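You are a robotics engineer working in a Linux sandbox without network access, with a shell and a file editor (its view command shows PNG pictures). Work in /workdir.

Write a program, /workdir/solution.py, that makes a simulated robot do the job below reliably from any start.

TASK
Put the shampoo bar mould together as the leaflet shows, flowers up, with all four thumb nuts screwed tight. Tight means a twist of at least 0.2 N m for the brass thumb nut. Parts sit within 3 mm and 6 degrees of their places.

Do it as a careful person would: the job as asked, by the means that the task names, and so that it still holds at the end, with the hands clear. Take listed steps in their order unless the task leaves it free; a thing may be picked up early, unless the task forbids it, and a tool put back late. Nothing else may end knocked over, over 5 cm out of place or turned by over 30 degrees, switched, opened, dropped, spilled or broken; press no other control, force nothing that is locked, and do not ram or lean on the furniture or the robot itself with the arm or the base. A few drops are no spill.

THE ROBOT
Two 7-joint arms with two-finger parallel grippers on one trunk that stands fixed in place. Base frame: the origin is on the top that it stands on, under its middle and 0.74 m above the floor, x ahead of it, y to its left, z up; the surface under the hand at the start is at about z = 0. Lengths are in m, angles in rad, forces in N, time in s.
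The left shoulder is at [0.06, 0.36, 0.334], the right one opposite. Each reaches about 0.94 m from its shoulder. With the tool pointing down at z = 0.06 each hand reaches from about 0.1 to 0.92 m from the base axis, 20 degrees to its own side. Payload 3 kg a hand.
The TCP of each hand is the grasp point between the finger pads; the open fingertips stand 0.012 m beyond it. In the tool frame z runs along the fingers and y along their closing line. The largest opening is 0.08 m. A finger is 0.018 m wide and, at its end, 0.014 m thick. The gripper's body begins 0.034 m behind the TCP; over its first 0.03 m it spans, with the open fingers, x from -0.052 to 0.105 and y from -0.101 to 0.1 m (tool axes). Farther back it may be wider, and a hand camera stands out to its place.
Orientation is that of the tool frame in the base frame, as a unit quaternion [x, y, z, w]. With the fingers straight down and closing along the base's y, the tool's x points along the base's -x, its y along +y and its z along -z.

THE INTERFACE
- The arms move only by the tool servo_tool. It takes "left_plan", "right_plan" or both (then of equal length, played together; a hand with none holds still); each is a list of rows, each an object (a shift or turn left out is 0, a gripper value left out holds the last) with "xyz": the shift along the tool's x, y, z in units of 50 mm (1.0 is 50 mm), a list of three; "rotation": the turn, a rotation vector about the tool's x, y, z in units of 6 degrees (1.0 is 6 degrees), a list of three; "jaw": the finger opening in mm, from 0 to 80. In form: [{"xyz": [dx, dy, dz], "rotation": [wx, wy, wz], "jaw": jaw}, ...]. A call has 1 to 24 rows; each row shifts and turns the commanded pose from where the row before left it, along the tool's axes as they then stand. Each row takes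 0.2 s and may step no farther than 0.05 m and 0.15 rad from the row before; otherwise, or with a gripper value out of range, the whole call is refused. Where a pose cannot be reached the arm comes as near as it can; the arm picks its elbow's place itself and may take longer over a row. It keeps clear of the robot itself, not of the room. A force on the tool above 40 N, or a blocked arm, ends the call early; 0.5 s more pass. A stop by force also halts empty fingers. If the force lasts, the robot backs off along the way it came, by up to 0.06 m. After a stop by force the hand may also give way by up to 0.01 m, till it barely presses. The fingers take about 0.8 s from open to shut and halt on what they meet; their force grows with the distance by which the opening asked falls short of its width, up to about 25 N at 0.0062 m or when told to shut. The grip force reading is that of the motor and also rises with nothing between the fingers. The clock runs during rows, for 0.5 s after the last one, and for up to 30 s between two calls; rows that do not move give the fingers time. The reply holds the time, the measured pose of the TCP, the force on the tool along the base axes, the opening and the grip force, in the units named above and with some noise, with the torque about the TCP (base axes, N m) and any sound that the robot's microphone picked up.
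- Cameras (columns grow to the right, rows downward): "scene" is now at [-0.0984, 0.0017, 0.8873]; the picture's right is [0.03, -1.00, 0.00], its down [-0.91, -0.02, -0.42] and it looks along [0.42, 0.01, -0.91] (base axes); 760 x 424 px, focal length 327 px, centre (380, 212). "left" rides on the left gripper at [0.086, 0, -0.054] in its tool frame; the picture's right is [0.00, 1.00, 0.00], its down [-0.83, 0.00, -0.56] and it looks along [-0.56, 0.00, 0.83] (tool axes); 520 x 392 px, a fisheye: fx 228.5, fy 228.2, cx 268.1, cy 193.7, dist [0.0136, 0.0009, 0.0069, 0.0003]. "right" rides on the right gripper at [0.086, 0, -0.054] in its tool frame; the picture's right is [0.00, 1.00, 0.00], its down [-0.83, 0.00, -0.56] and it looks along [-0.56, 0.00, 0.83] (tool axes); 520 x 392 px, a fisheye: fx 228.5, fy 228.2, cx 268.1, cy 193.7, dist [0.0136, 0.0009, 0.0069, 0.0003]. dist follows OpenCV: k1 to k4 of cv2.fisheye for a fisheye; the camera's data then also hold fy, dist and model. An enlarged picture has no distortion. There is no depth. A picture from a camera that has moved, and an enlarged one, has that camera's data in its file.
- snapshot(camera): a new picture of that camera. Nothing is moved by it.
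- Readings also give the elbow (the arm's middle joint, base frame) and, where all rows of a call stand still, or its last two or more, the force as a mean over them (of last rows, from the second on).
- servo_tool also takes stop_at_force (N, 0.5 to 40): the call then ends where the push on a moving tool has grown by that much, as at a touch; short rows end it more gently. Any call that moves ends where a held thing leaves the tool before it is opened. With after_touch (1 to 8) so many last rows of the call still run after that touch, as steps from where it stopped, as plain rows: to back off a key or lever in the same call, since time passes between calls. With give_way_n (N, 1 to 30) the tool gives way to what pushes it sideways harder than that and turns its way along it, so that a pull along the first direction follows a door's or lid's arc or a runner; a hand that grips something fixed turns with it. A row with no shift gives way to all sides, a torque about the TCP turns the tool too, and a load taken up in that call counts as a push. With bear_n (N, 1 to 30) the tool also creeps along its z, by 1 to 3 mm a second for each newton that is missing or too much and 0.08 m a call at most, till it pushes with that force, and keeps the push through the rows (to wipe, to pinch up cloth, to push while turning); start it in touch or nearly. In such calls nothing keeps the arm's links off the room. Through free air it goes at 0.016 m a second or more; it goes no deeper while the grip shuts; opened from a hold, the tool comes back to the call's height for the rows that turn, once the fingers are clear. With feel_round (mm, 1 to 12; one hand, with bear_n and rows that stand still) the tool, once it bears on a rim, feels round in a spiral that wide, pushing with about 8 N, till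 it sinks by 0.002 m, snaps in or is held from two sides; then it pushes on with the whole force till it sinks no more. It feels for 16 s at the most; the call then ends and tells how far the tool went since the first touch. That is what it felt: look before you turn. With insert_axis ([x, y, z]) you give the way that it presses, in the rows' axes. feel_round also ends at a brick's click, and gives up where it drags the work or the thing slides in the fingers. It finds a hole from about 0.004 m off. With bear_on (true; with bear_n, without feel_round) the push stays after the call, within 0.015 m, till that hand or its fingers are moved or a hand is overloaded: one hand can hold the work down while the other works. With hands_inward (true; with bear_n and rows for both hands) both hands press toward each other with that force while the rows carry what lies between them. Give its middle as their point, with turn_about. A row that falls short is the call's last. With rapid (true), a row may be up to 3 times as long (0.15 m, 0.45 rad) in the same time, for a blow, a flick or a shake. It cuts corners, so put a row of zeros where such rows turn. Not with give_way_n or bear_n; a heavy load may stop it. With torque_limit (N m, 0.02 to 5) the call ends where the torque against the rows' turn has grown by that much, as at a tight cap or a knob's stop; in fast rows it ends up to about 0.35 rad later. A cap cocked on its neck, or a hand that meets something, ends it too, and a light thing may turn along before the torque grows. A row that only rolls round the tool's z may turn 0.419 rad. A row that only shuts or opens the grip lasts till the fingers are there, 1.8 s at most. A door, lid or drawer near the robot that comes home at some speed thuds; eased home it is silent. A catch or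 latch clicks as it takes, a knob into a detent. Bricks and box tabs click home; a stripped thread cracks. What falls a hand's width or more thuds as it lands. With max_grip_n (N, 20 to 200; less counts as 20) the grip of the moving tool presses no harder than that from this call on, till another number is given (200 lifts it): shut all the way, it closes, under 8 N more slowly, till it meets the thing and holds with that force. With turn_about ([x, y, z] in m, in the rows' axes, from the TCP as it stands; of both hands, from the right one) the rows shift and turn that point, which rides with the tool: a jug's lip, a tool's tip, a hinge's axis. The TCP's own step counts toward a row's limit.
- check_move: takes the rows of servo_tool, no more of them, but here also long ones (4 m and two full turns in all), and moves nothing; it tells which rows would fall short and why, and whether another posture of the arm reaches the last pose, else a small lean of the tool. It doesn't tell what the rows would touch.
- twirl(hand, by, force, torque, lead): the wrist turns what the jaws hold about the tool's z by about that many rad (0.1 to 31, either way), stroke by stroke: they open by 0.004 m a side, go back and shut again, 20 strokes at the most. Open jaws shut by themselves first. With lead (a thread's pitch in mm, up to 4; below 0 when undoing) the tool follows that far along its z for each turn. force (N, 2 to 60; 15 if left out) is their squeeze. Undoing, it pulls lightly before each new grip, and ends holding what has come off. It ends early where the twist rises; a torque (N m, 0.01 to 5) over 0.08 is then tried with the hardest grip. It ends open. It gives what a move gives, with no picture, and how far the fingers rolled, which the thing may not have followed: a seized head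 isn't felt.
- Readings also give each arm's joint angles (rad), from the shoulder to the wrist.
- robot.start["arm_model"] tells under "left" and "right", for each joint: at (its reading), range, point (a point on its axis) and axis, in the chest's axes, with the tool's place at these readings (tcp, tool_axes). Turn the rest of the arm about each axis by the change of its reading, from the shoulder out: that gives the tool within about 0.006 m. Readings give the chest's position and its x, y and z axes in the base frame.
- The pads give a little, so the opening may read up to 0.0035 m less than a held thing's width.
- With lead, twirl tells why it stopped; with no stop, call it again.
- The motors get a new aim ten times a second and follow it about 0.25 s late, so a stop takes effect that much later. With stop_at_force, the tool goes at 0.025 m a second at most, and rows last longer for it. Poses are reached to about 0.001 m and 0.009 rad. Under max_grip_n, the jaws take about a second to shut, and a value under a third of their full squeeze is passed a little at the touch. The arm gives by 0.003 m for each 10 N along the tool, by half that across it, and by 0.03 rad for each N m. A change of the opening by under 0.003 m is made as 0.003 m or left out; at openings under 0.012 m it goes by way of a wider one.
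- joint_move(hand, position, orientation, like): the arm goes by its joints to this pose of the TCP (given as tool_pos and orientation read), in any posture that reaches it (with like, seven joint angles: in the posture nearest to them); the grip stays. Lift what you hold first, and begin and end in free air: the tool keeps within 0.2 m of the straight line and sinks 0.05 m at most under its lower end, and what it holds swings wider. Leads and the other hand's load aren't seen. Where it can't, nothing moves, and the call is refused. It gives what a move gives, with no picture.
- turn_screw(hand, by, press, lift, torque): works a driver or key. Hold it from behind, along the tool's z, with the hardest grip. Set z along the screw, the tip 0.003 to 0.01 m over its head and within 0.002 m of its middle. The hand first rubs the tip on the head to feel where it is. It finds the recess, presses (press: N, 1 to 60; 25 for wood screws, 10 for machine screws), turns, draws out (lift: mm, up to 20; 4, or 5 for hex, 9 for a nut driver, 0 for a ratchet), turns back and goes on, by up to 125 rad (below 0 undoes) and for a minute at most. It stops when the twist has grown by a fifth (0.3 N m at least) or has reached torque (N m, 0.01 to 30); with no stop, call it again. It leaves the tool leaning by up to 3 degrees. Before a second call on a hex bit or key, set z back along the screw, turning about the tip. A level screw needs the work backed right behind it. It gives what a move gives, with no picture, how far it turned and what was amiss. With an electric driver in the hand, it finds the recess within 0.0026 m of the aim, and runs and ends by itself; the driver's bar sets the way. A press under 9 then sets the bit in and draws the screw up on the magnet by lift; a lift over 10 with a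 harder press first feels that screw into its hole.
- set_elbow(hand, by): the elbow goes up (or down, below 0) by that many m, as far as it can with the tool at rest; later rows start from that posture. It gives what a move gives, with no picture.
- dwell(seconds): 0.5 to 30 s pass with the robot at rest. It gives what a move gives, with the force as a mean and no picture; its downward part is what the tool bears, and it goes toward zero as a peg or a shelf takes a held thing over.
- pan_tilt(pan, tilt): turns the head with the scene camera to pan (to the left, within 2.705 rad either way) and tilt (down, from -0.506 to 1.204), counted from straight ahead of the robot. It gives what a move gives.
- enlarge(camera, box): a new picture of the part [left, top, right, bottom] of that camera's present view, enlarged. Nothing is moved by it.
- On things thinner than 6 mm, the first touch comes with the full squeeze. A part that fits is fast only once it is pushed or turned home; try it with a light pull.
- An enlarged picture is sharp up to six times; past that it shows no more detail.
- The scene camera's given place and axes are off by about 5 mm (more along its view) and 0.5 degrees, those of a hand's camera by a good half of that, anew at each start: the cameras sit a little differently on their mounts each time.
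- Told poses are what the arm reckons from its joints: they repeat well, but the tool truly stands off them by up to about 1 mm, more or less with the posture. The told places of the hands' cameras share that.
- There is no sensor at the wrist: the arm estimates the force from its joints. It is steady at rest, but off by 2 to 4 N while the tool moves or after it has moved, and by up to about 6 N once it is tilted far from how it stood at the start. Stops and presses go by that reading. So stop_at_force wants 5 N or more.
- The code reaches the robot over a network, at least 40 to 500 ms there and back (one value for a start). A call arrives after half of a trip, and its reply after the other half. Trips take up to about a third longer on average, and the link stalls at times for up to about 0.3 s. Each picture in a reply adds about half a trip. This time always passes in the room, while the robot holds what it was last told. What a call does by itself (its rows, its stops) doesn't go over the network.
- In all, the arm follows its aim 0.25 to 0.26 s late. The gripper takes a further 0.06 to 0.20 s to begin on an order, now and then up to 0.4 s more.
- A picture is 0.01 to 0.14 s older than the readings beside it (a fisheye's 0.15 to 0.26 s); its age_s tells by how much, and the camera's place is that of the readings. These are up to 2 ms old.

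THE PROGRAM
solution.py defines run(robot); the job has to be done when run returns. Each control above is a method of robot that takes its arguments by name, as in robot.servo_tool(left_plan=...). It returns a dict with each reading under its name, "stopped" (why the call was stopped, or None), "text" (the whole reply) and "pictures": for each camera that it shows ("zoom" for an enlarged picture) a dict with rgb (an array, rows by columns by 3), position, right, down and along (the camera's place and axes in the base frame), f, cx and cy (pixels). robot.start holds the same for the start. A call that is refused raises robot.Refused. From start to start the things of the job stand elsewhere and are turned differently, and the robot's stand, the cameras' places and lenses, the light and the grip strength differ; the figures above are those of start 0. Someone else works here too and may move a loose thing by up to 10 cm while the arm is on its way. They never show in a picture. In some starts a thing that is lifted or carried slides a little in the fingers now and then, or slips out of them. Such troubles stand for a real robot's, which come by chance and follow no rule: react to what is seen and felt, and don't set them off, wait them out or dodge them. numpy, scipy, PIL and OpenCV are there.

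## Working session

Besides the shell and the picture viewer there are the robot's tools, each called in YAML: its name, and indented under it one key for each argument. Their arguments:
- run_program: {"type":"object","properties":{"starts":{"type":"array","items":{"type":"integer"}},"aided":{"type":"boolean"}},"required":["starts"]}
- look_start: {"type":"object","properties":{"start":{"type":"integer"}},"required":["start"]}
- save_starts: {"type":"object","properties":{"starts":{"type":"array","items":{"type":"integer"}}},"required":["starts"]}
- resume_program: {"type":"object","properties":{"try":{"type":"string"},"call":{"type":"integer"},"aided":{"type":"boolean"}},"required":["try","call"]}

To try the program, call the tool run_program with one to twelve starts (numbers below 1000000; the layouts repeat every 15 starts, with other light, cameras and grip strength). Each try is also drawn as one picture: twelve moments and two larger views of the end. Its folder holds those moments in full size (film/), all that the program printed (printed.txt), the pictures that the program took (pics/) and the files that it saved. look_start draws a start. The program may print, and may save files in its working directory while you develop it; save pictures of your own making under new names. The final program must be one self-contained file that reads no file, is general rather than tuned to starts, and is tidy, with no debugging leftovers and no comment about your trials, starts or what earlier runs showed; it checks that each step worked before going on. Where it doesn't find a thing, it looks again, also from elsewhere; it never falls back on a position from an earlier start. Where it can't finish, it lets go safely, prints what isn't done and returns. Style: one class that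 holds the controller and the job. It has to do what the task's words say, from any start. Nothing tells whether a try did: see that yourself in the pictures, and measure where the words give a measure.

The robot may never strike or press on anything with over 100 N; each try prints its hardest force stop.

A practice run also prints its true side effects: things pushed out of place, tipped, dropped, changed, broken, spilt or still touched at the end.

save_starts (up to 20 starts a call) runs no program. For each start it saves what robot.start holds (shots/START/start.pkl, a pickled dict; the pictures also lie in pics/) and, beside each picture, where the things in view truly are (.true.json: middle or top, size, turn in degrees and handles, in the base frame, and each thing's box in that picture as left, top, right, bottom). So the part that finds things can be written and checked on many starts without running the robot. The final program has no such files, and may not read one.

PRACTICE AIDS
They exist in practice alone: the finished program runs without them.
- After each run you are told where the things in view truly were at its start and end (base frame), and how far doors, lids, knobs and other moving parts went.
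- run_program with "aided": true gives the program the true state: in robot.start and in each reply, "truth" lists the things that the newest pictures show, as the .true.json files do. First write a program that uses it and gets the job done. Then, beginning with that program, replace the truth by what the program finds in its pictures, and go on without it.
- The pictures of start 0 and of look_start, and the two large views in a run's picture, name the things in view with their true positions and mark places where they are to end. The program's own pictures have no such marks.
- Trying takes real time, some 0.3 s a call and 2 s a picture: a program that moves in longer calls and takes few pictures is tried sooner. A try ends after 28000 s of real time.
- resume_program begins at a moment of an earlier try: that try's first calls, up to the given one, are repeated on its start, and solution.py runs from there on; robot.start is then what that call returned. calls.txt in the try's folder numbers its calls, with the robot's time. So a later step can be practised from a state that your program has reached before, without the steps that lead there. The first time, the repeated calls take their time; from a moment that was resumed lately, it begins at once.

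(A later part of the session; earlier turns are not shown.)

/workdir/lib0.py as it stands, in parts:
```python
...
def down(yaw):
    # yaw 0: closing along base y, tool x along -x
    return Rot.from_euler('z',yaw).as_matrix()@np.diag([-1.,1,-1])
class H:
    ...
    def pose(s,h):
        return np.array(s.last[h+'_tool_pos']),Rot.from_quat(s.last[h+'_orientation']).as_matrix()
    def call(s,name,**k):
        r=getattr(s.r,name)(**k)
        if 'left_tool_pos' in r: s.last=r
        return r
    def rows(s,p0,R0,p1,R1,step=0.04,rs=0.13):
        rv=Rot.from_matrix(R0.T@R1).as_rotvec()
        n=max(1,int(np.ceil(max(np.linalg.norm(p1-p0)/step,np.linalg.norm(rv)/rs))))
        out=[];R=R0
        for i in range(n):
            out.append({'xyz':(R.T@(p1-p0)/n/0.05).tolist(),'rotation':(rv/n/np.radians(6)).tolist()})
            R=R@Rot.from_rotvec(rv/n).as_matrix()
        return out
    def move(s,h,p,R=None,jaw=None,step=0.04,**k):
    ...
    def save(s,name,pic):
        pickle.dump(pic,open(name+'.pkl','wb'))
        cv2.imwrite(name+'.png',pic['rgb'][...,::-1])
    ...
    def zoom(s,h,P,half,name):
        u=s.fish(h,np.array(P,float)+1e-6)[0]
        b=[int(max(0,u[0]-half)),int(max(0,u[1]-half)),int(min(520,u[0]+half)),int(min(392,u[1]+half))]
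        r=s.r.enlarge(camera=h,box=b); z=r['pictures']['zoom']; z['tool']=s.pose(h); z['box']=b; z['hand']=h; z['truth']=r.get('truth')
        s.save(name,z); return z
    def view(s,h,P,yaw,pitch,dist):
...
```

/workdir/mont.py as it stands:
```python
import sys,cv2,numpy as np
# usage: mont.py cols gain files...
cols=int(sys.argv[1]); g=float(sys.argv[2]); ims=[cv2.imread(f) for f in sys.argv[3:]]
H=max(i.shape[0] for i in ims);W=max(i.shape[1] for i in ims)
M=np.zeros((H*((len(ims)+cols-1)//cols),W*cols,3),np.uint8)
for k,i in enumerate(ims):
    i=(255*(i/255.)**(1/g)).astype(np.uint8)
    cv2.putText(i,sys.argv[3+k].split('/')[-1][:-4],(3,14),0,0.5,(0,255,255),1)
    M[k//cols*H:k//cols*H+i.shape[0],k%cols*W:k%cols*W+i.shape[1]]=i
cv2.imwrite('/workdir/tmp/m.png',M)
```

View /workdir/tmp/m.png

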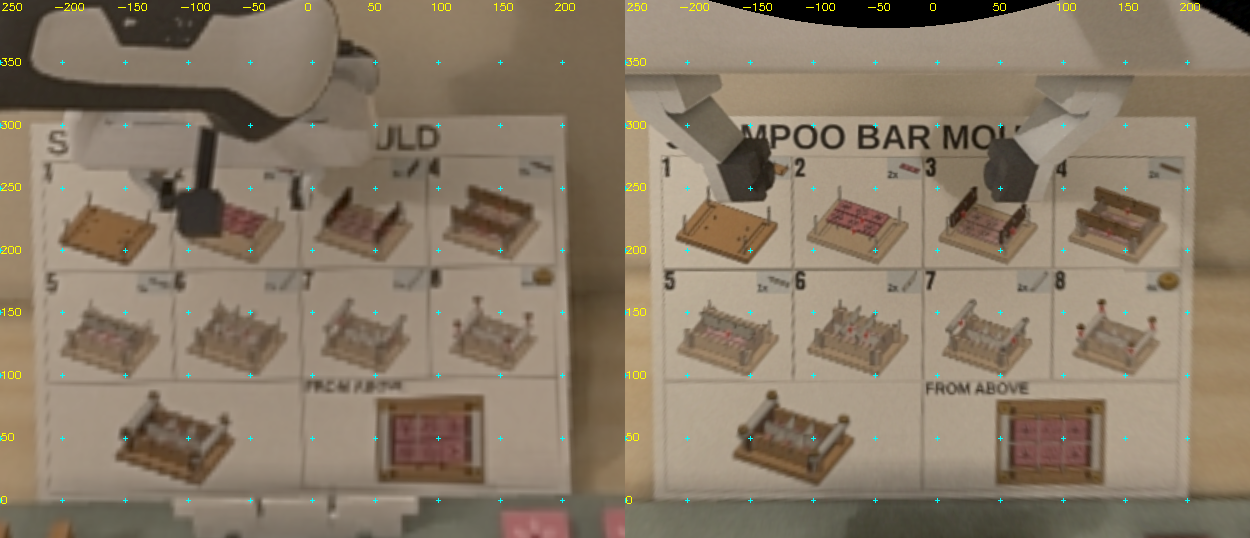

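View /workdir/runs/005_start12/film.png

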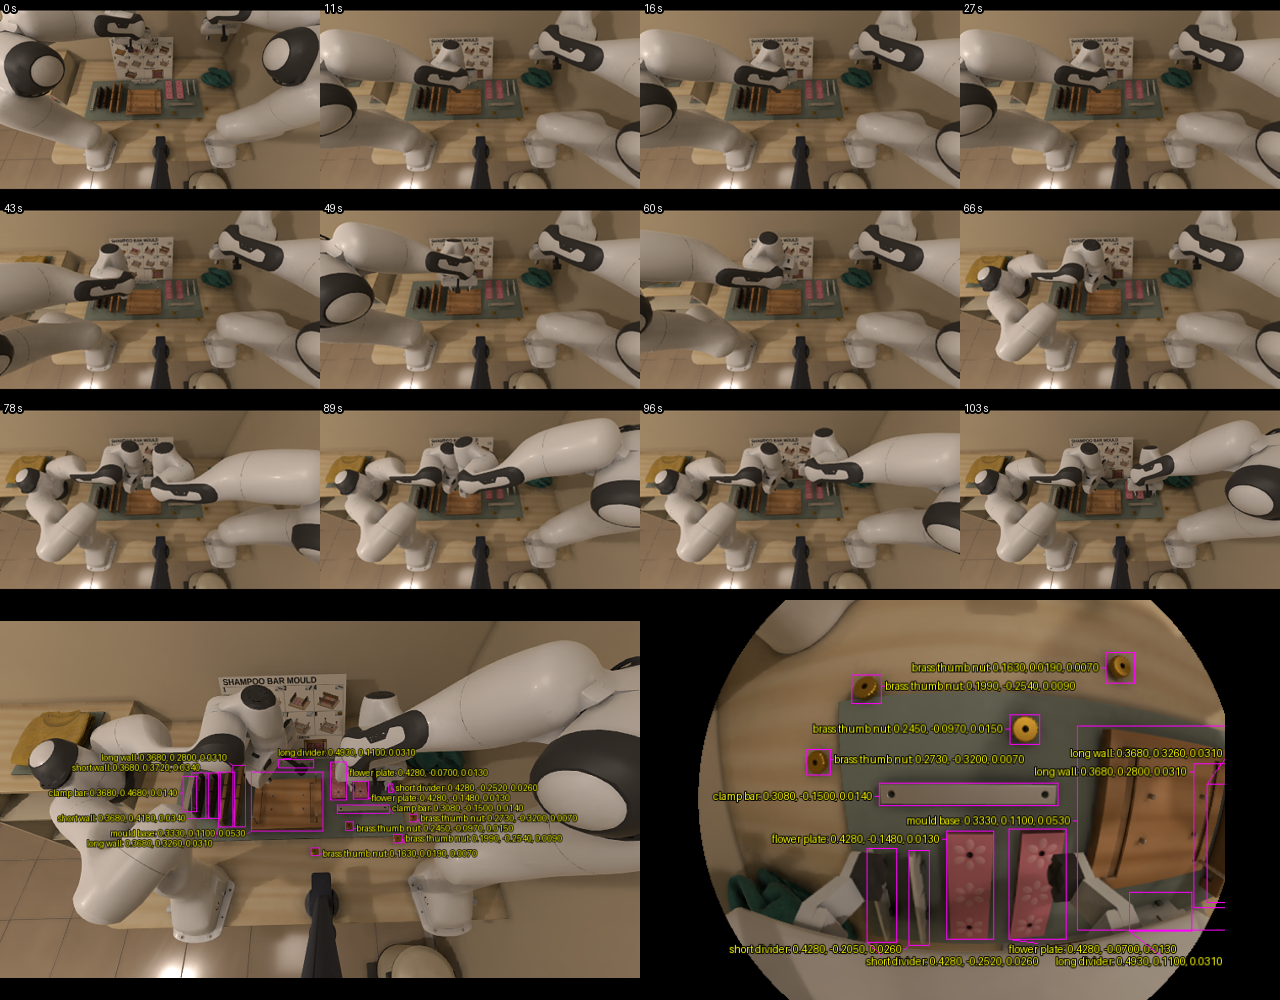

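```bash
cd /workdir; cat lib0.py > solution.py; cat >> solution.py <<'EOF'
def run(robot):
    h=H(robot)
    D=np.radians
    np.set_printoptions(precision=4,suppress=True,linewidth=200)
    h.move('right',[0.40,-0.35,0.33],down(0))
    h.move('left',[0.45,0.25,0.33],down(0))
    h.move('left',[0.40,0.11,0.2],down(D(-90)),jaw=20)
    h.view('right',[0.40,0.11,0.24],D(90),D(50),0.42)
    print(h.pose('left'))
    h.zoom('right',[0.40,0.11,0.26],75,'g0');h.zoom('right',[0.40,0.11,0.21],33,'g1')
    h.move('left',[0.40,0.11,0.2],down(D(0)))
    print(h.pose('left'))
    h.zoom('right',[0.37,0.11,0.26],75,'g2')
    h.view('right',[0.52,0.11,0.08],D(90),D(40),0.42)
    h.zoom('right',[0.52,0.0,0.08],100,'g3');h.zoom('right',[0.493,0.06,0.03],33,'g4')
    h.move('right',[0.40,-0.35,0.25],down(0))
    for hand,y in (('left',1),('right',-1)):
        pass
    h.move('left',[0.30,0.62,0.33],down(D(20)))
    h.move('right',[0.3,-0.2,0.2],down(0))
    for P in [(0.058,-0.233),(0.063,-0.12),(0.071,0.043),(0.097,-0.019),(0.125,-0.241),(0.113,-0.209),(0.199,-0.377),(0.195,-0.315)]:
        for yaw in (-60,0,60,90,120,150,180,210,240,270):
            p0,R0=h.pose('right'); R=R0; rows=[];p=p0
            for pp,yy in (((0.25,-0.1,0.15),yaw/2),(P+(0.15,),yaw),(P+(0.014,),yaw)):
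                R1=down(D(yy)); rows.append({'xyz':(R.T@(np.array(pp)-p)/0.05).tolist(),'rotation':(Rot.from_matrix(R.T@R1).as_rotvec()/D(6)).tolist()});R=R1;p=np.array(pp)
            print(P,yaw,robot.check_move(right_plan=rows)['text'][:230])
    h.move('right',[0.33,-0.52,0.33],down(D(-10)))
    print(h.last['text'])
    r=robot.snapshot(camera='scene'); h.save('sc',r['pictures']['scene'])
EOF
```

```text
(no output)
```

run_program:
  starts: [12]

```text
start 12: the program ran to its end; ended at 44 s after 98 calls; force stops 1, the hardest at 40 N; side effects: none; picture: runs/007_start12/film.png
truly, at the start (base frame, m): mould base middle [0.333, 0.11, 0.053], turned -90.0 degrees; flower plate middle [0.428, -0.07, 0.013], turned 0.0 degrees; short wall middle [0.368, 0.372, 0.034], turned 0.0 degrees; long wall middle [0.368, 0.28, 0.031], turned 0.0 degrees; short divider middle [0.428, -0.205, 0.026], turned 0.0 degrees; clamp bar middle [0.368, 0.468, 0.014], turned 0.0 degrees; flower plate middle [0.428, -0.148, 0.013], turned 0.0 degrees; short wall middle [0.368, 0.418, 0.034], turned 0.0 degrees; long wall middle [0.368, 0.326, 0.031], turned 0.0 degrees; short divider middle [0.428, -0.252, 0.026], turned 0.0 degrees; clamp bar middle [0.308, -0.15, 0.014], turned -90.0 degrees; long divider middle [0.493, 0.11, 0.031], turned -90.0 degrees; brass thumb nut middle [0.163, 0.019, 0.007], turned 158.0 degrees; brass thumb nut middle [0.245, -0.097, 0.015], turned -44.0 degrees; brass thumb nut middle [0.199, -0.254, 0.009], turned -53.0 degrees; brass thumb nut middle [0.273, -0.32, 0.007], turned -60.0 degrees
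truly, at the end (base frame, m): mould base middle [0.333, 0.11, 0.053], turned -90.0 degrees; flower plate middle [0.428, -0.07, 0.013], turned 0.0 degrees; short wall middle [0.368, 0.372, 0.034], turned 0.0 degrees; long wall middle [0.368, 0.28, 0.031], turned 0.0 degrees; short divider middle [0.428, -0.205, 0.026], turned 0.0 degrees; clamp bar middle [0.368, 0.468, 0.014], turned 0.0 degrees; flower plate middle [0.428, -0.148, 0.013], turned 0.0 degrees; short wall middle [0.368, 0.418, 0.034], turned 0.0 degrees; long wall middle [0.368, 0.326, 0.031], turned 0.0 degrees; short divider middle [0.428, -0.252, 0.026], turned 0.0 degrees; clamp bar middle [0.308, -0.15, 0.014], turned -90.0 degrees; long divider middle [0.493, 0.11, 0.031], turned -90.0 degrees; brass thumb nut middle [0.163, 0.019, 0.007], turned 158.0 degrees; brass thumb nut middle [0.245, -0.097, 0.015], turned -44.0 degrees; brass thumb nut middle [0.199, -0.254, 0.009], turned -53.0 degrees; brass thumb nut middle [0.273, -0.32, 0.007], turned -60.0 degrees
e reaches the last pose from here)
(0.195, -0.315) 150 right hand would fall short: row 2, 3 (row 2: joint 2, 4 at its end (1 is at the shoulder); short by 0.149 m and 0.873 rad; no clear posture reaches the last pose from here; it does with the tool turned by [-0.14, 0.506, 0.0] rad 
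(0.195, -0.315) 180 right hand would fall short: row 2, 3 (row 2: joint 4 at its end (1 is at the shoulder); short by 0.151 m and 1.065 rad; no clear posture reaches the last pose from here; it does with the tool turned by [-0.367, 0.367, 0.0] rad ab
(0.195, -0.315) 210 right hand would fall short: row 2, 3 (row 2: joint 4 at its end (1 is at the shoulder); short by 0.151 m and 1.257 rad; no clear posture reaches the last pose from here; it does with the tool turned by [-0.506, 0.14, 0.0] rad abo
(0.195, -0.315) 240 right hand would fall short: row 2, 3 (row 2: joint 4 at its end (1 is at the shoulder); short by 0.15 m and 1.414 rad; no clear posture reaches the last pose from here; it does with the tool turned by [-0.454, 0.262, 0.0] rad abo
(0.195, -0.315) 270 right hand would fall short: row 2, 3 (row 2: joint 4 at its end (1 is at the shoulder); short by 0.15 m and 1.588 rad; no clear posture reaches the last pose from here)
stopped stopped in row 9 (right hand): the force on the tool passed its limit at 40 N (the readings are from after the stop); the commanded pose is now the measured one
time: 44.1
left_tool_pos: [0.3001, 0.6196, 0.3302]
left_orientation: [-0.174, 0.985, -0.001, 0.002]
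left_contact_force: [0.7, -0.3, 1.0]
left_wrist_torque: [0.12, 0.06, -0.03]
left_grip_width: 0.0202
left_grip_force: 0.0
left_joint angles: [-0.227, -0.714, -0.545, 2.644, -0.375, 1.161, -0.15]
left_elbow: [-0.0991, 0.3671, 0.6189]
right_tool_pos: [0.3209, -0.4403, 0.2994]
right_orientation: [0.068, 0.998, 0.004, 0.0]
right_contact_force: [1.3, 3.5, 0.1]
right_wrist_torque: [-0.27, -0.02, -0.04]
right_grip_width: 0.08
right_grip_force: 0.1
right_joint angles: [-0.658, -0.953, 0.351, 2.901, 0.316, 1.183, -0.438]
right_elbow: [-0.091, -0.2071, 0.58]
right joints allow a turn about the tool's z of: [3.142, -4.363]
chest position: [0.0001, 0.0001, 0.334]
chest axes: [[1.0, 0.0, 0.0], [0.0, 1.0, 0.0], [0.0, 0.0, 1.0]]
head pan, tilt: [-0.016, 1.105]
hardest press of base, trunk or arm so far: 46 N
stops so far: 3, the hardest at 40 N
stopped in row 9 (right hand): the force on the tool passed its limit at 40 N (the readings are from after the stop); the commanded pose is now the measured one
```

```bash
cd /workdir; grep -v "^(0" runs/007_start12/printed.txt | head -30 | cut -c1-300; grep "^(0" runs/007_start12/printed.txt | grep -E "\) (0|90|180) " | cut -c1-260; cd runs/007_start12;  python3 ../../mont.py 3 1.3 g?.png; python3 -c "
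import cv2,numpy as np
a=cv2.imread('/workdir/tmp/m.png');s=cv2.imread('sc.png');a[520:520+424,1040:]=s[:,240:];cv2.imwrite('/workdir/tmp/m.png',a)"
```

```text
view [ 0.4    -0.2112  0.3136]
stopped stopped in row 7 (right hand): the arm was blocked (forearm on something outside); the commanded pose is now the measured one
[-0.0002 -0.0856  0.0097]
(array([0.3995, 0.1098, 0.2002]), array([[-0.0014,  1.    , -0.0057],
       [ 1.    ,  0.0014,  0.0056],
       [ 0.0057, -0.0056, -1.    ]]))
(array([0.3996, 0.1099, 0.1999]), array([[-1.   , -0.   ,  0.002],
       [ 0.   ,  1.   ,  0.002],
       [-0.002,  0.002, -1.   ]]))
view [ 0.52   -0.1936  0.2082]
stopped stopped in row 3 (right hand): the arm was blocked; the commanded pose is now the measured one
[-0.0995 -0.0865  0.0962]
stopped stopped in row 9 (right hand): the force on the tool passed its limit at 40 N (the readings are from after the stop); the commanded pose is now the measured one
time: 44.1
left_tool_pos: [0.3001, 0.6196, 0.3302]
left_orientation: [-0.174, 0.985, -0.001, 0.002]
left_contact_force: [0.7, -0.3, 1.0]
left_wrist_torque: [0.12, 0.06, -0.03]
left_grip_width: 0.0202
left_grip_force: 0.0
left_joint angles: [-0.227, -0.714, -0.545, 2.644, -0.375, 1.161, -0.15]
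left_elbow: [-0.0991, 0.3671, 0.6189]
right_tool_pos: [0.3209, -0.4403, 0.2994]
right_orientation: [0.068, 0.998, 0.004, 0.0]
right_contact_force: [1.3, 3.5, 0.1]
right_wrist_torque: [-0.27, -0.02, -0.04]
right_grip_width: 0.08
right_grip_force: 0.1
right_joint angles: [-0.658, -0.953, 0.351, 2.901, 0.316, 1.183, -0.438]
right_elbow: [-0.091, -0.2071, 0.58]
(0.058, -0.233) 0 right hand would fall short: row 2, 3 (row 2: joint 4 at its end (1 is at the shoulder); short by 0.169 m and 0.0 rad; no clear posture reaches the last pose from here)
(0.058, -0.233) 90 right hand would fall short: row 2, 3 (row 2: joint 4 at its end (1 is at the shoulder); short by 0.163 m and 0.541 rad; no clear posture reaches the last pose from here)
(0.058, -0.233) 180 right hand would fall short: row 2, 3 (row 2: joint 2, 4 at its end (1 is at the shoulder); short by 0.162 m and 1.082 rad; no clear posture reaches the last pose from here)
(0.063, -0.12) 0 right hand would fall short: row 2, 3 (row 2: joint 2, 4 at its end (1 is at the shoulder); short by 0.059 m and 0.0 rad; another posture of the arm reaches the last pose)
(0.063, -0.12) 90 right hand would fall short: row 2, 3 (row 2: joint 2, 4 at its end (1 is at the shoulder); short by 0.061 m and 0.262 rad; another posture of the arm reaches the last pose)
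(0.063, -0.12) 180 right hand would fall short: row 2, 3 (row 2: joint 2, 4 at its end (1 is at the shoulder); short by 0.058 m and 0.489 rad; another posture of the arm reaches the last pose)
(0.071, 0.043) 0 right hand would fall short: row 3 (row 3: the arm would meet the robot's body; short by 0.125 m and 0.0 rad; no clear posture reaches the last pose from here; it does with the tool turned by [-0.262, 0.0, 0.0] rad about the base 
(0.071, 0.043) 90 right hand would fall short: row 3 (row 3: the arm would meet the robot's body; short by 0.125 m and 0.0 rad; no clear posture reaches the last pose from here)
(0.071, 0.043) 180 right hand would fall short: row 3 (row 3: the arm would meet the robot's body; short by 0.123 m and 0.0 rad; another posture of the arm reaches the last pose)
(0.097, -0.019) 0 right hand would fall short: row 2, 3 (row 2: the arm would meet the robot's body; short by 0.004 m and 0.0 rad; no clear posture reaches the last pose from here; it does with the tool turned by [0.0, 0.524, 0.0] rad about the bas
(0.097, -0.019) 90 right hand would fall short: row 3 (row 3: the arm would meet the robot's body; short by 0.133 m and 0.0 rad; no clear posture reaches the last pose from here)
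(0.097, -0.019) 180 every row is in reach
(0.125, -0.241) 0 right hand would fall short: row 2, 3 (row 2: joint 4 at its end (1 is at the shoulder); short by 0.125 m and 0.0 rad; no clear posture reaches the last pose from here)
(0.125, -0.241) 90 right hand would fall short: row 2, 3 (row 2: joint 4 at its end (1 is at the shoulder); short by 0.123 m and 0.506 rad; no clear posture reaches the last pose from here)
(0.125, -0.241) 180 right hand would fall short: row 2, 3 (row 2: joint 2, 4 at its end (1 is at the shoulder); short by 0.122 m and 0.995 rad; no clear posture reaches the last pose from here)
(0.113, -0.209) 0 right hand would fall short: row 2, 3 (row 2: joint 4 at its end (1 is at the shoulder); short by 0.107 m and 0.0 rad; no clear posture reaches the last pose from here)
(0.113, -0.209) 90 right hand would fall short: row 2, 3 (row 2: joint 2, 4 at its end (1 is at the shoulder); short by 0.106 m and 0.471 rad; no clear posture reaches the last pose from here)
(0.113, -0.209) 180 right hand would fall short: row 2, 3 (row 2: joint 2, 4 at its end (1 is at the shoulder); short by 0.106 m and 0.942 rad; no clear posture reaches the last pose from here)
(0.199, -0.377) 0 right hand would fall short: row 2, 3 (row 2: joint 4 at its end (1 is at the shoulder); short by 0.208 m and 0.0 rad; no clear posture reaches the last pose from here)
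(0.199, -0.377) 90 right hand would fall short: row 2, 3 (row 2: joint 4 at its end (1 is at the shoulder); short by 0.208 m and 0.576 rad; no clear posture reaches the last pose from here)
(0.199, -0.377) 180 right hand would fall short: row 2, 3 (row 2: joint 2, 4 at its end (1 is at the shoulder); short by 0.206 m and 1.134 rad; no clear posture reaches the last pose from here; it does with the tool turned by [-0.367, 0.367, 0.0] rad
(0.195, -0.315) 0 right hand would fall short: row 2, 3 (row 2: joint 4 at its end (1 is at the shoulder); short by 0.151 m and 0.0 rad; no clear posture reaches the last pose from here)
(0.195, -0.315) 90 right hand would fall short: row 2, 3 (row 2: joint 4 at its end (1 is at the shoulder); short by 0.154 m and 0.541 rad; no clear posture reaches the last pose from here)
(0.195, -0.315) 180 right hand would fall short: row 2, 3 (row 2: joint 4 at its end (1 is at the shoulder); short by 0.151 m and 1.065 rad; no clear posture reaches the last pose from here; it does with the tool turned by [-0.367, 0.367, 0.0] rad ab
```

View /workdir/tmp/m.png

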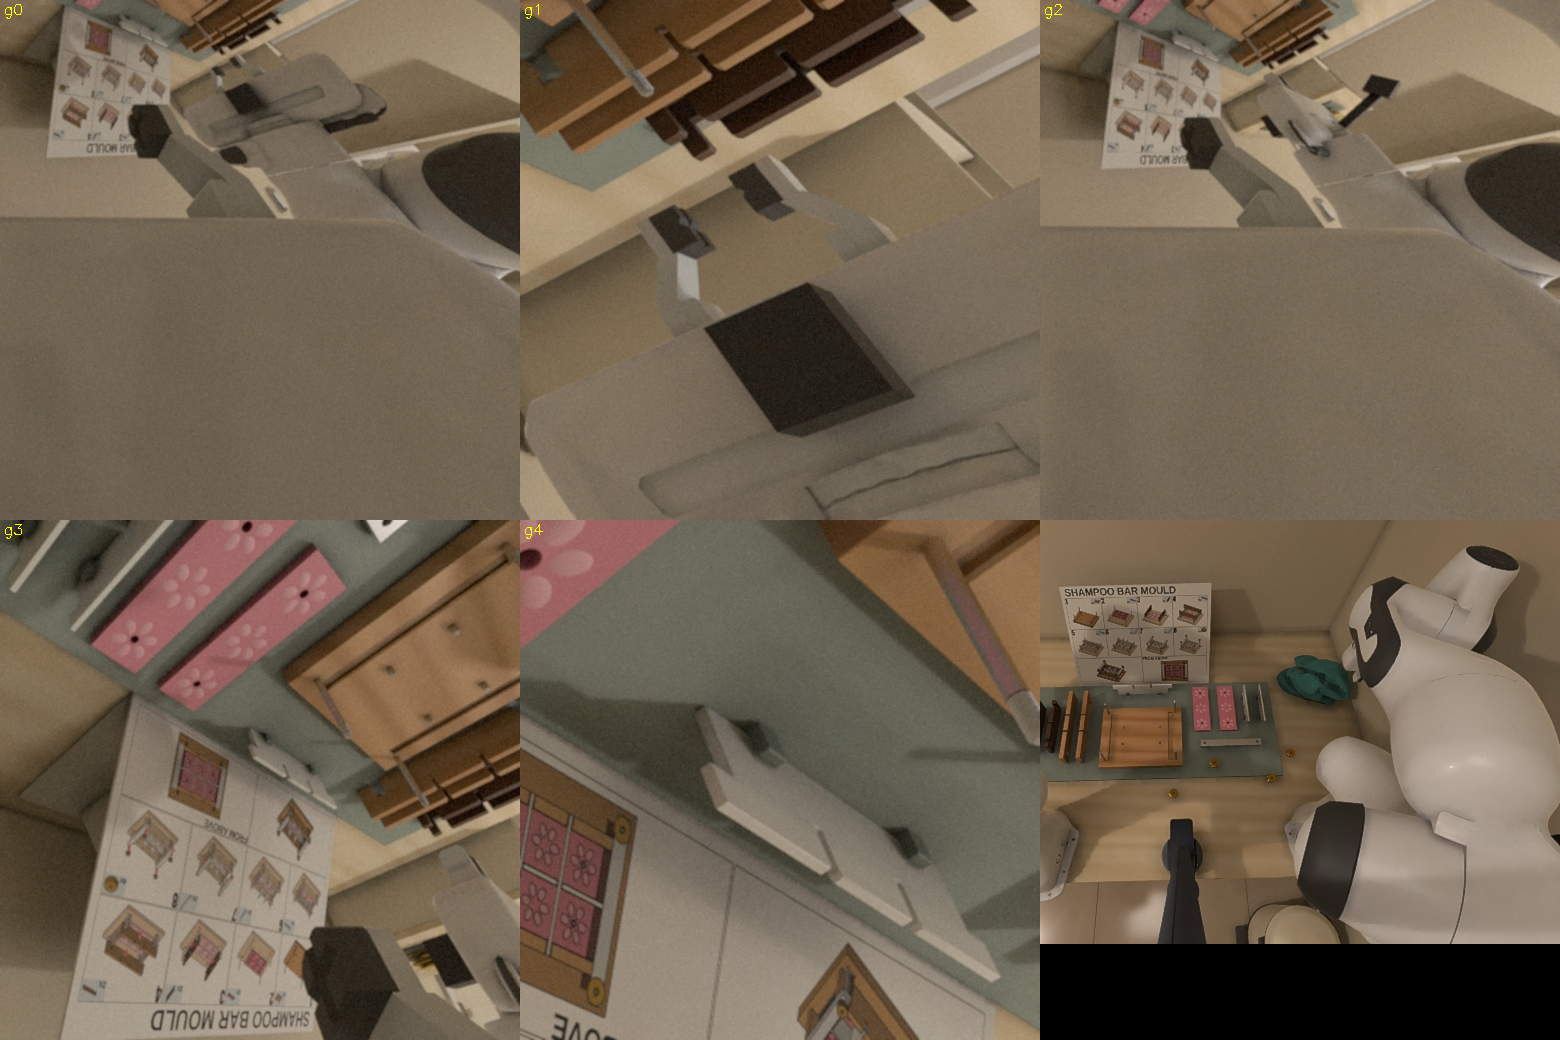

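```bash
cd /workdir; cat > kin.py <<'EOF'
import numpy as np
from scipy.spatial.transform import Rotation as Rot
class Kin:
    def __init__(s,start,h):
        m=start['arm_model'][h]; c=np.array(start['chest position'])
        s.at=np.array(m['at']);s.rng=np.array(m['range']);s.pt=np.array(m['point'])+c;s.ax=np.array(m['axis']);s.ax/=np.linalg.norm(s.ax,axis=1)[:,None]
        s.tcp=np.array(m['tcp'])+c;s.R=np.array(m['tool_axes']).T;s.h=h
    def fk(s,q):
        R=np.eye(3);t=np.zeros(3);P=[];A=[]
        for i in range(7):
            p=R@s.pt[i]+t;a=R@s.ax[i];P.append(p);A.append(a)
            D=Rot.from_rotvec(a*(q[i]-s.at[i])).as_matrix();R=D@R;t=D@(t-p)+p
        return R@s.tcp+t,R@s.R,np.array(P),np.array(A)
    def ik(s,p,R,q0,fix3=None):
        q=np.array(q0,float)
        for it in range(100):
            t,Rt,P,A=s.fk(q)
            e=np.r_[p-t,0.3*Rot.from_matrix(R@Rt.T).as_rotvec()]
            if np.linalg.norm(e)<1e-4: return q
            J=np.vstack([np.cross(A,t-P).T,0.3*A.T])
            if fix3 is not None: J[:,2]=0;q[2]=fix3
            for k in range(3):
                d=J.T@np.linalg.solve(J@J.T+1e-4*np.eye(6),e)
                b=((q<=s.rng[:,0])&(d<0))|((q>=s.rng[:,1])&(d>0))
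                if not b.any():break
                J[:,b]=0
            d*=min(1,0.3/np.abs(d).max())
            q=np.clip(q+d,s.rng[:,0],s.rng[:,1])
        return None
EOF
python3 -c "
from kin import *
import pickle
np.set_printoptions(precision=3,suppress=True,linewidth=200)
st=pickle.load(open('shots/12/start.pkl','rb'))
k=Kin(st,'left')
D=np.diag([-1.,1,-1])
for z in (0.014,0.05,0.1,0.15,0.2,0.25,0.3):
  ok=[r for r in np.arange(0.15,0.85,0.005) if k.ik(np.array([0.06+r,0.36,z]),D,[0,0.2,0,2.2,0,1,0],0) is not None]
  ok2=[r for r in np.arange(0.15,0.3,0.005) if k.ik(np.array([0.06+r,0.36,z]),D,[-0.6,0.2,0.6,2.2,0,1,0]) is not None]
  print(z,min(ok),max(ok),min(ok2),k.ik(np.array([0.06+min(ok),0.36,z]),D,[0,0.2,0,2.2,0,1,0],0),k.ik(np.array([0.06+min(ok2),0.36,z]),D,[-0.6,0.2,0.6,2.2,0,1,0]))
"
cat lib0.py kin.py > solution.py; cat >> solution.py <<'EOF'
def run(robot):
    h=H(robot)
    D=np.radians
    np.set_printoptions(precision=4,suppress=True,linewidth=200)
    K={s:Kin(robot.start,s) for s in ('left','right')}
    def jm(hand,p,yaw):
        sg=1 if hand=='left' else -1
        az=np.arctan2(p[1]-sg*0.36,p[0]-0.06)
        q=K[hand].ik(np.array(p),down(yaw),[-sg*az,0,0,2.2,0,1,sg*(yaw-az)],0)
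        r=h.call('joint_move',hand=hand,position=list(p),orientation=Rot.from_matrix(down(yaw)).as_quat().tolist(),like=q.tolist())
        print('jm',r['time'],r['stopped'],q,r[hand+'_joint angles'],r[hand+'_tool_pos'])
    def reach(hand,pts,via):
      for P in pts:
        out=''
        sg=1 if hand=='left' else -1
        az=np.degrees(np.arctan2(P[1]-sg*0.36,P[0]-0.06))
        for rel in range(-180,100,30):
            yaw=az+sg*rel
            p,R=h.pose(hand); rows=[]
            y0=np.degrees(np.arctan2(-R[1,0],-R[0,0]))
            for pp,yy in ((via,(yaw+y0)/2),(P+(0.09,),yaw),(P+(0.014,),yaw)):
                R1=down(D(yy)); rows.append({'xyz':(R.T@(np.array(pp)-p)/0.05).tolist(),'rotation':(Rot.from_matrix(R.T@R1).as_rotvec()/D(6)).tolist()});R=R1;p=np.array(pp)
            t=robot.check_move(**{hand+'_plan':rows})['text']
            out+=' %d:%s'%(yaw,'OK' if 'every' in t else t.split('(row')[1].split(';')[0].replace('the arm would meet','meet').replace('at its end (1 is at the shoulder)',''))
        print(hand,P,out)
    jm('right',(0.45,-0.36,0.5),0)
    jm('left',(0.40,0.11,0.2),D(-90))
    h.move('left',[0.493,0.11,0.12],down(D(-90)),jaw=20)
    h.move('left',[0.493,0.11,0.085],down(D(-90)))
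    r=h.move('left',[0.493,0.11,0.048],down(D(-90)),step=0.003,stop_at_force=6)
    print(r['text'])
    h.save('sc0',robot.enlarge(camera='scene',box=[260,60,440,200])['pictures']['zoom'])
    h.move('left',[0.47,0.11,0.14]) if False else None
    h.move('left',h.pose('left')[0]+[0,0,0.07])
    jm('left',(0.33,0.0,0.2),D(-60))
    pts=[(0.058,-0.233),(0.063,-0.12),(0.071,0.043),(0.097,-0.019),(0.088,-0.1),(0.125,-0.241),(0.199,-0.377),(0.195,-0.315),(0.258,-0.399),(0.119,0.036)]
    reach('left',pts,(0.25,-0.08,0.15))
    jm('left',(0.36,0.55,0.4),D(30))
    h.save('sc1',robot.snapshot(camera='scene')['pictures']['scene'])
    jm('right',(0.33,0.0,0.2),D(60))
    reach('right',[(0.063,-0.12),(0.071,0.043),(0.097,-0.019),(0.088,-0.1),(0.119,0.036),(0.246,-0.12)],(0.25,0.0,0.15))
EOF
```

```text
0.014 0.27000000000000013 0.7950000000000006 0.15 [ 0.     0.288  0.     3.032 -0.    -0.178  0.001] [-1.871 -0.376  2.49   3.037  2.285  0.299 -1.654]
0.05 0.29000000000000015 0.8000000000000006 0.22500000000000006 [ 0.001  0.102  0.     3.026  0.001  0.013 -0.   ] [-1.49  -0.277  1.978  3.033  1.585  0.254 -1.084]
0.1 0.30000000000000016 0.8050000000000006 0.2600000000000001 [ 0.001 -0.143  0.     3.034  0.     0.251  0.   ] [-0.987 -0.712  1.448  3.037  1.331  0.731 -0.83 ]
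0.15 0.30000000000000016 0.8050000000000006 0.2600000000000001 [ 0.    -0.379  0.     3.035  0.     0.485  0.   ] [-0.941 -1.309  1.378  3.037  1.352  1.33  -0.836]
0.2 0.29000000000000015 0.8000000000000006 0.24500000000000008 [ 0.001 -0.613  0.     3.03   0.     0.724  0.   ] [-0.966 -1.65   1.229  3.037  1.238  1.685 -0.867]
0.25 0.2650000000000001 0.7950000000000006 0.22000000000000006 [ 0.001 -0.871  0.     3.028 -0.     0.985  0.   ] [-0.918 -1.666  0.956  3.037  0.967  1.726 -0.832]
0.3 0.21500000000000005 0.7850000000000006 0.17500000000000002 [ 0.001 -1.204  0.     3.031 -0.     1.315  0.001] [-0.783 -1.696  0.615  3.037  0.625  1.781 -0.722]
```

run_program:
  starts: [12]

```text
start 12: the program ran to its end; ended at 50 s after 171 calls; force stops 0; side effects: none; picture: runs/008_start12/film.png
truly, at the start (base frame, m): mould base middle [0.333, 0.11, 0.053], turned -90.0 degrees; flower plate middle [0.428, -0.07, 0.013], turned 0.0 degrees; short wall middle [0.368, 0.372, 0.034], turned 0.0 degrees; long wall middle [0.368, 0.28, 0.031], turned 0.0 degrees; short divider middle [0.428, -0.205, 0.026], turned 0.0 degrees; clamp bar middle [0.368, 0.468, 0.014], turned 0.0 degrees; flower plate middle [0.428, -0.148, 0.013], turned 0.0 degrees; short wall middle [0.368, 0.418, 0.034], turned 0.0 degrees; long wall middle [0.368, 0.326, 0.031], turned 0.0 degrees; short divider middle [0.428, -0.252, 0.026], turned 0.0 degrees; clamp bar middle [0.308, -0.15, 0.014], turned -90.0 degrees; long divider middle [0.493, 0.11, 0.031], turned -90.0 degrees; brass thumb nut middle [0.163, 0.019, 0.007], turned 158.0 degrees; brass thumb nut middle [0.245, -0.097, 0.015], turned -44.0 degrees; brass thumb nut middle [0.199, -0.254, 0.009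], turned -53.0 degrees; brass thumb nut middle [0.273, -0.32, 0.007], turned -60.0 degrees
truly, at the end (base frame, m): mould base middle [0.333, 0.11, 0.053], turned -90.0 degrees; flower plate middle [0.428, -0.07, 0.013], turned 0.0 degrees; short wall middle [0.368, 0.372, 0.034], turned 0.0 degrees; long wall middle [0.368, 0.28, 0.031], turned 0.0 degrees; short divider middle [0.428, -0.205, 0.026], turned 0.0 degrees; clamp bar middle [0.368, 0.468, 0.014], turned 0.0 degrees; flower plate middle [0.428, -0.148, 0.013], turned 0.0 degrees; short wall middle [0.368, 0.418, 0.034], turned 0.0 degrees; long wall middle [0.368, 0.326, 0.031], turned 0.0 degrees; short divider middle [0.428, -0.252, 0.026], turned 0.0 degrees; clamp bar middle [0.308, -0.15, 0.014], turned -90.0 degrees; long divider middle [0.493, 0.11, 0.031], turned -90.0 degrees; brass thumb nut middle [0.163, 0.019, 0.007], turned 158.0 degrees; brass thumb nut middle [0.245, -0.097, 0.015], turned -44.0 degrees; brass thumb nut middle [0.199, -0.254, 0.009], turned -53.0 degrees; brass thumb nut middle [0.273, -0.32, 0.007], turned -60.0 degrees
body
left (0.199, -0.377)  -259: 2: meet the robot's body -229: 2: meet the robot's body -199: 2: meet the robot's body -169: 2: meet the other arm -139: 2: meet the other arm -109: 2: meet the robot's body -79: 2: meet the other arm -49: 2: meet the robot's body -19: 2: meet the other arm 10: 2: meet the other arm
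left (0.195, -0.315)  -258: 2: meet the robot's body -228: 2: meet the robot's body -198: 2: meet the robot's body -168: 2: meet the robot's body -138: 2: meet the robot's body -108: 2: meet the other arm -78: 2: meet the robot's body -48: 2: meet the robot's body -18: 2: meet the robot's body 11: 2: meet the other arm
left (0.258, -0.399)  -255:OK -225:OK -195:OK -165:OK -135:OK -105: 2: meet the robot's body -75: 2: meet the other arm -45:OK -15: 2: meet the robot's body 14: 2: meet the robot's body
left (0.119, 0.036)  -259: 3: meet the robot's body -229:OK -199:OK -169:OK -139:OK -109:OK -79: 3: meet the robot's body -49:OK -19:OK 10: 3: meet the robot's body
jm 35.2 None [-0.5644 -0.6472  0.      2.5031 -0.      1.2855 -0.0408] [-0.55, -0.649, -0.012, 2.505, -0.007, 1.281, -0.037] [0.3602, 0.55, 0.4005]
jm 37.9 None [ 0.9271 -0.078   0.      2.5453 -0.0001  0.6742 -0.1199] [0.918, -0.077, 0.01, 2.543, -0.002, 0.677, -0.119] [0.3298, 0.0001, 0.2]
right (0.063, -0.12)  269: 2: joint 4, 7  239: 2: joint 4  209: 2: joint 4  179: 2: joint 4  149: 2: joint 4  119: 2: joint 4  89: 2: joint 4  59: 2: joint 4  29: 2: joint 4  0: 2: joint 4 
right (0.071, 0.043)  268: 2: meet the robot's body 238: 3: meet the robot's body 208: 3: meet the robot's body 178:OK 148: 3: meet the robot's body 118: 2: meet the robot's body 88: 3: meet the robot's body 58: 3: meet the robot's body 28: 2: meet the robot's body -1:OK
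right (0.097, -0.019)  263: 2: meet the robot's body 233: 3: meet the robot's body 203:OK 173:OK 143:OK 113: 3: meet the robot's body 83: 2: meet the robot's body 53: 3: meet the robot's body 23:OK -6: 2: meet the robot's body
right (0.088, -0.1)  263: 2: joint 4, 7  233: 3: meet the robot's body 203: 3: meet the robot's body 173: 3: meet the robot's body 143: 3: meet the robot's body 113: 3: meet the robot's body 83: 3: meet the robot's body 53: 3: meet the robot's body 23: 3: meet the robot's body -6: 3: meet the robot's body
right (0.119, 0.036)  261:OK 231:OK 201:OK 171:OK 141:OK 111: 3: meet the robot's body 81:OK 51:OK 21: 3: meet the robot's body -8:OK
right (0.246, -0.12)  232:OK 202:OK 172:OK 142:OK 112:OK 82:OK 52:OK 22:OK -7:OK -37:OK
```

```bash
cd /workdir; grep -v "^right (" runs/008_start12/printed.txt | sed "s/meet the robot's body/B/g; s/meet the other arm/A/g" | cut -c1-330; cd runs/008_start12; python3 ../../mont.py 2 1.3 sc0.png sc1.png
```

```text
jm 1.6 None [-0.0005 -0.5236  0.      2.1575 -0.      1.5075 -0.0003] [0.007, -0.525, -0.005, 2.159, -0.003, 1.504, 0.003] [0.4501, -0.3599, 0.4998]
jm 4.3 None [ 0.6345 -0.1551  0.      2.634   0.      0.6626 -0.9365] [0.609, -0.154, 0.028, 2.634, 0.005, 0.661, -0.939] [0.3996, 0.1095, 0.1998]
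stopped stopped in row 7 (left hand): the force on the tool changed by as much as was asked; the commanded pose now lies on the row's line, as far along as the tool got
time: 8.9
left_tool_pos: [0.4924, 0.1098, 0.0712]
left_orientation: [0.707, 0.707, 0.001, 0.004]
left_contact_force: [0.2, 1.1, 1.0]
left_wrist_torque: [-0.14, 0.09, -0.04]
left_grip_width: 0.0202
left_grip_force: 0.0
left_joint angles: [0.531, 0.356, -0.005, 2.395, 0.007, 0.382, -1.052]
left_elbow: [0.222, 0.2651, 0.6011]
right_tool_pos: [0.4502, -0.3599, 0.4998]
right_orientation: [0.0, 1.0, 0.0, 0.0]
right_contact_force: [-0.6, 0.3, 2.4]
right_wrist_torque: [0.04, -0.05, -0.07]
right_grip_width: 0.08
right_grip_force: 0.0
right_joint angles: [0.007, -0.524, -0.005, 2.157, -0.003, 1.508, 0.003]
right_elbow: [-0.026, -0.361, 0.6491]
left joints allow a turn about the tool's z of: [3.316, -3.84]
chest position: [0.0001, 0.0001, 0.334]
chest axes: [[1.0, 0.0, 0.0], [0.0, 1.0, 0.0], [0.0, 0.0, 1.0]]
head pan, tilt: [-0.016, 1.105]
stopped in row 7 (left hand): the force on the tool changed by as much as was asked; the commanded pose now lies on the row's line, as far along as the tool got
jm 12.5 None [ 0.9277 -0.0774  0.      2.5446  0.      0.6742 -0.1196] [0.932, -0.08, -0.003, 2.548, -0.003, 0.67, -0.113] [0.3291, 0.0001, 0.2002]
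left (0.058, -0.233)  -270: 2: A -240: 2: B -210: 2: B -180: 2: A -150: 2: A -120: 2: A -90: 2: A -60: 2: A -30: 2: B 0: 2: B
left (0.063, -0.12)  -269:OK -239:OK -209:OK -179:OK -149: 3: B -119:OK -89:OK -59: 3: B -29:OK 0: 3: B
left (0.071, 0.043)  -268: 2: B -238: 2: B -208: 3: B -178: 3: B -148: 3: B -118: 3: B -88: 2: B -58: 2: B -28: 3: B 1: 2: B
left (0.097, -0.019)  -264: 2: B -234:OK -204:OK -174:OK -144:OK -114: 2: B -84: 2: B -54:OK -24: 2: B 5: 2: B
left (0.088, -0.1)  -266:OK -236:OK -206:OK -176:OK -146: 3: B -116:OK -86:OK -56: 3: B -26:OK 3:OK
left (0.125, -0.241)  -263: 2: B -233: 2: B -203: 2: B -173: 2: A -143: 2: A -113: 2: A -83: 2: A -53: 2: B -23: 2: B 6: 2: B
left (0.199, -0.377)  -259: 2: B -229: 2: B -199: 2: B -169: 2: A -139: 2: A -109: 2: B -79: 2: A -49: 2: B -19: 2: A 10: 2: A
left (0.195, -0.315)  -258: 2: B -228: 2: B -198: 2: B -168: 2: B -138: 2: B -108: 2: A -78: 2: B -48: 2: B -18: 2: B 11: 2: A
left (0.258, -0.399)  -255:OK -225:OK -195:OK -165:OK -135:OK -105: 2: B -75: 2: A -45:OK -15: 2: B 14: 2: B
left (0.119, 0.036)  -259: 3: B -229:OK -199:OK -169:OK -139:OK -109:OK -79: 3: B -49:OK -19:OK 10: 3: B
jm 35.2 None [-0.5644 -0.6472  0.      2.5031 -0.      1.2855 -0.0408] [-0.55, -0.649, -0.012, 2.505, -0.007, 1.281, -0.037] [0.3602, 0.55, 0.4005]
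jm 37.9 None [ 0.9271 -0.078   0.      2.5453 -0.0001  0.6742 -0.1199] [0.918, -0.077, 0.01, 2.543, -0.002, 0.677, -0.119] [0.3298, 0.0001, 0.2]
```

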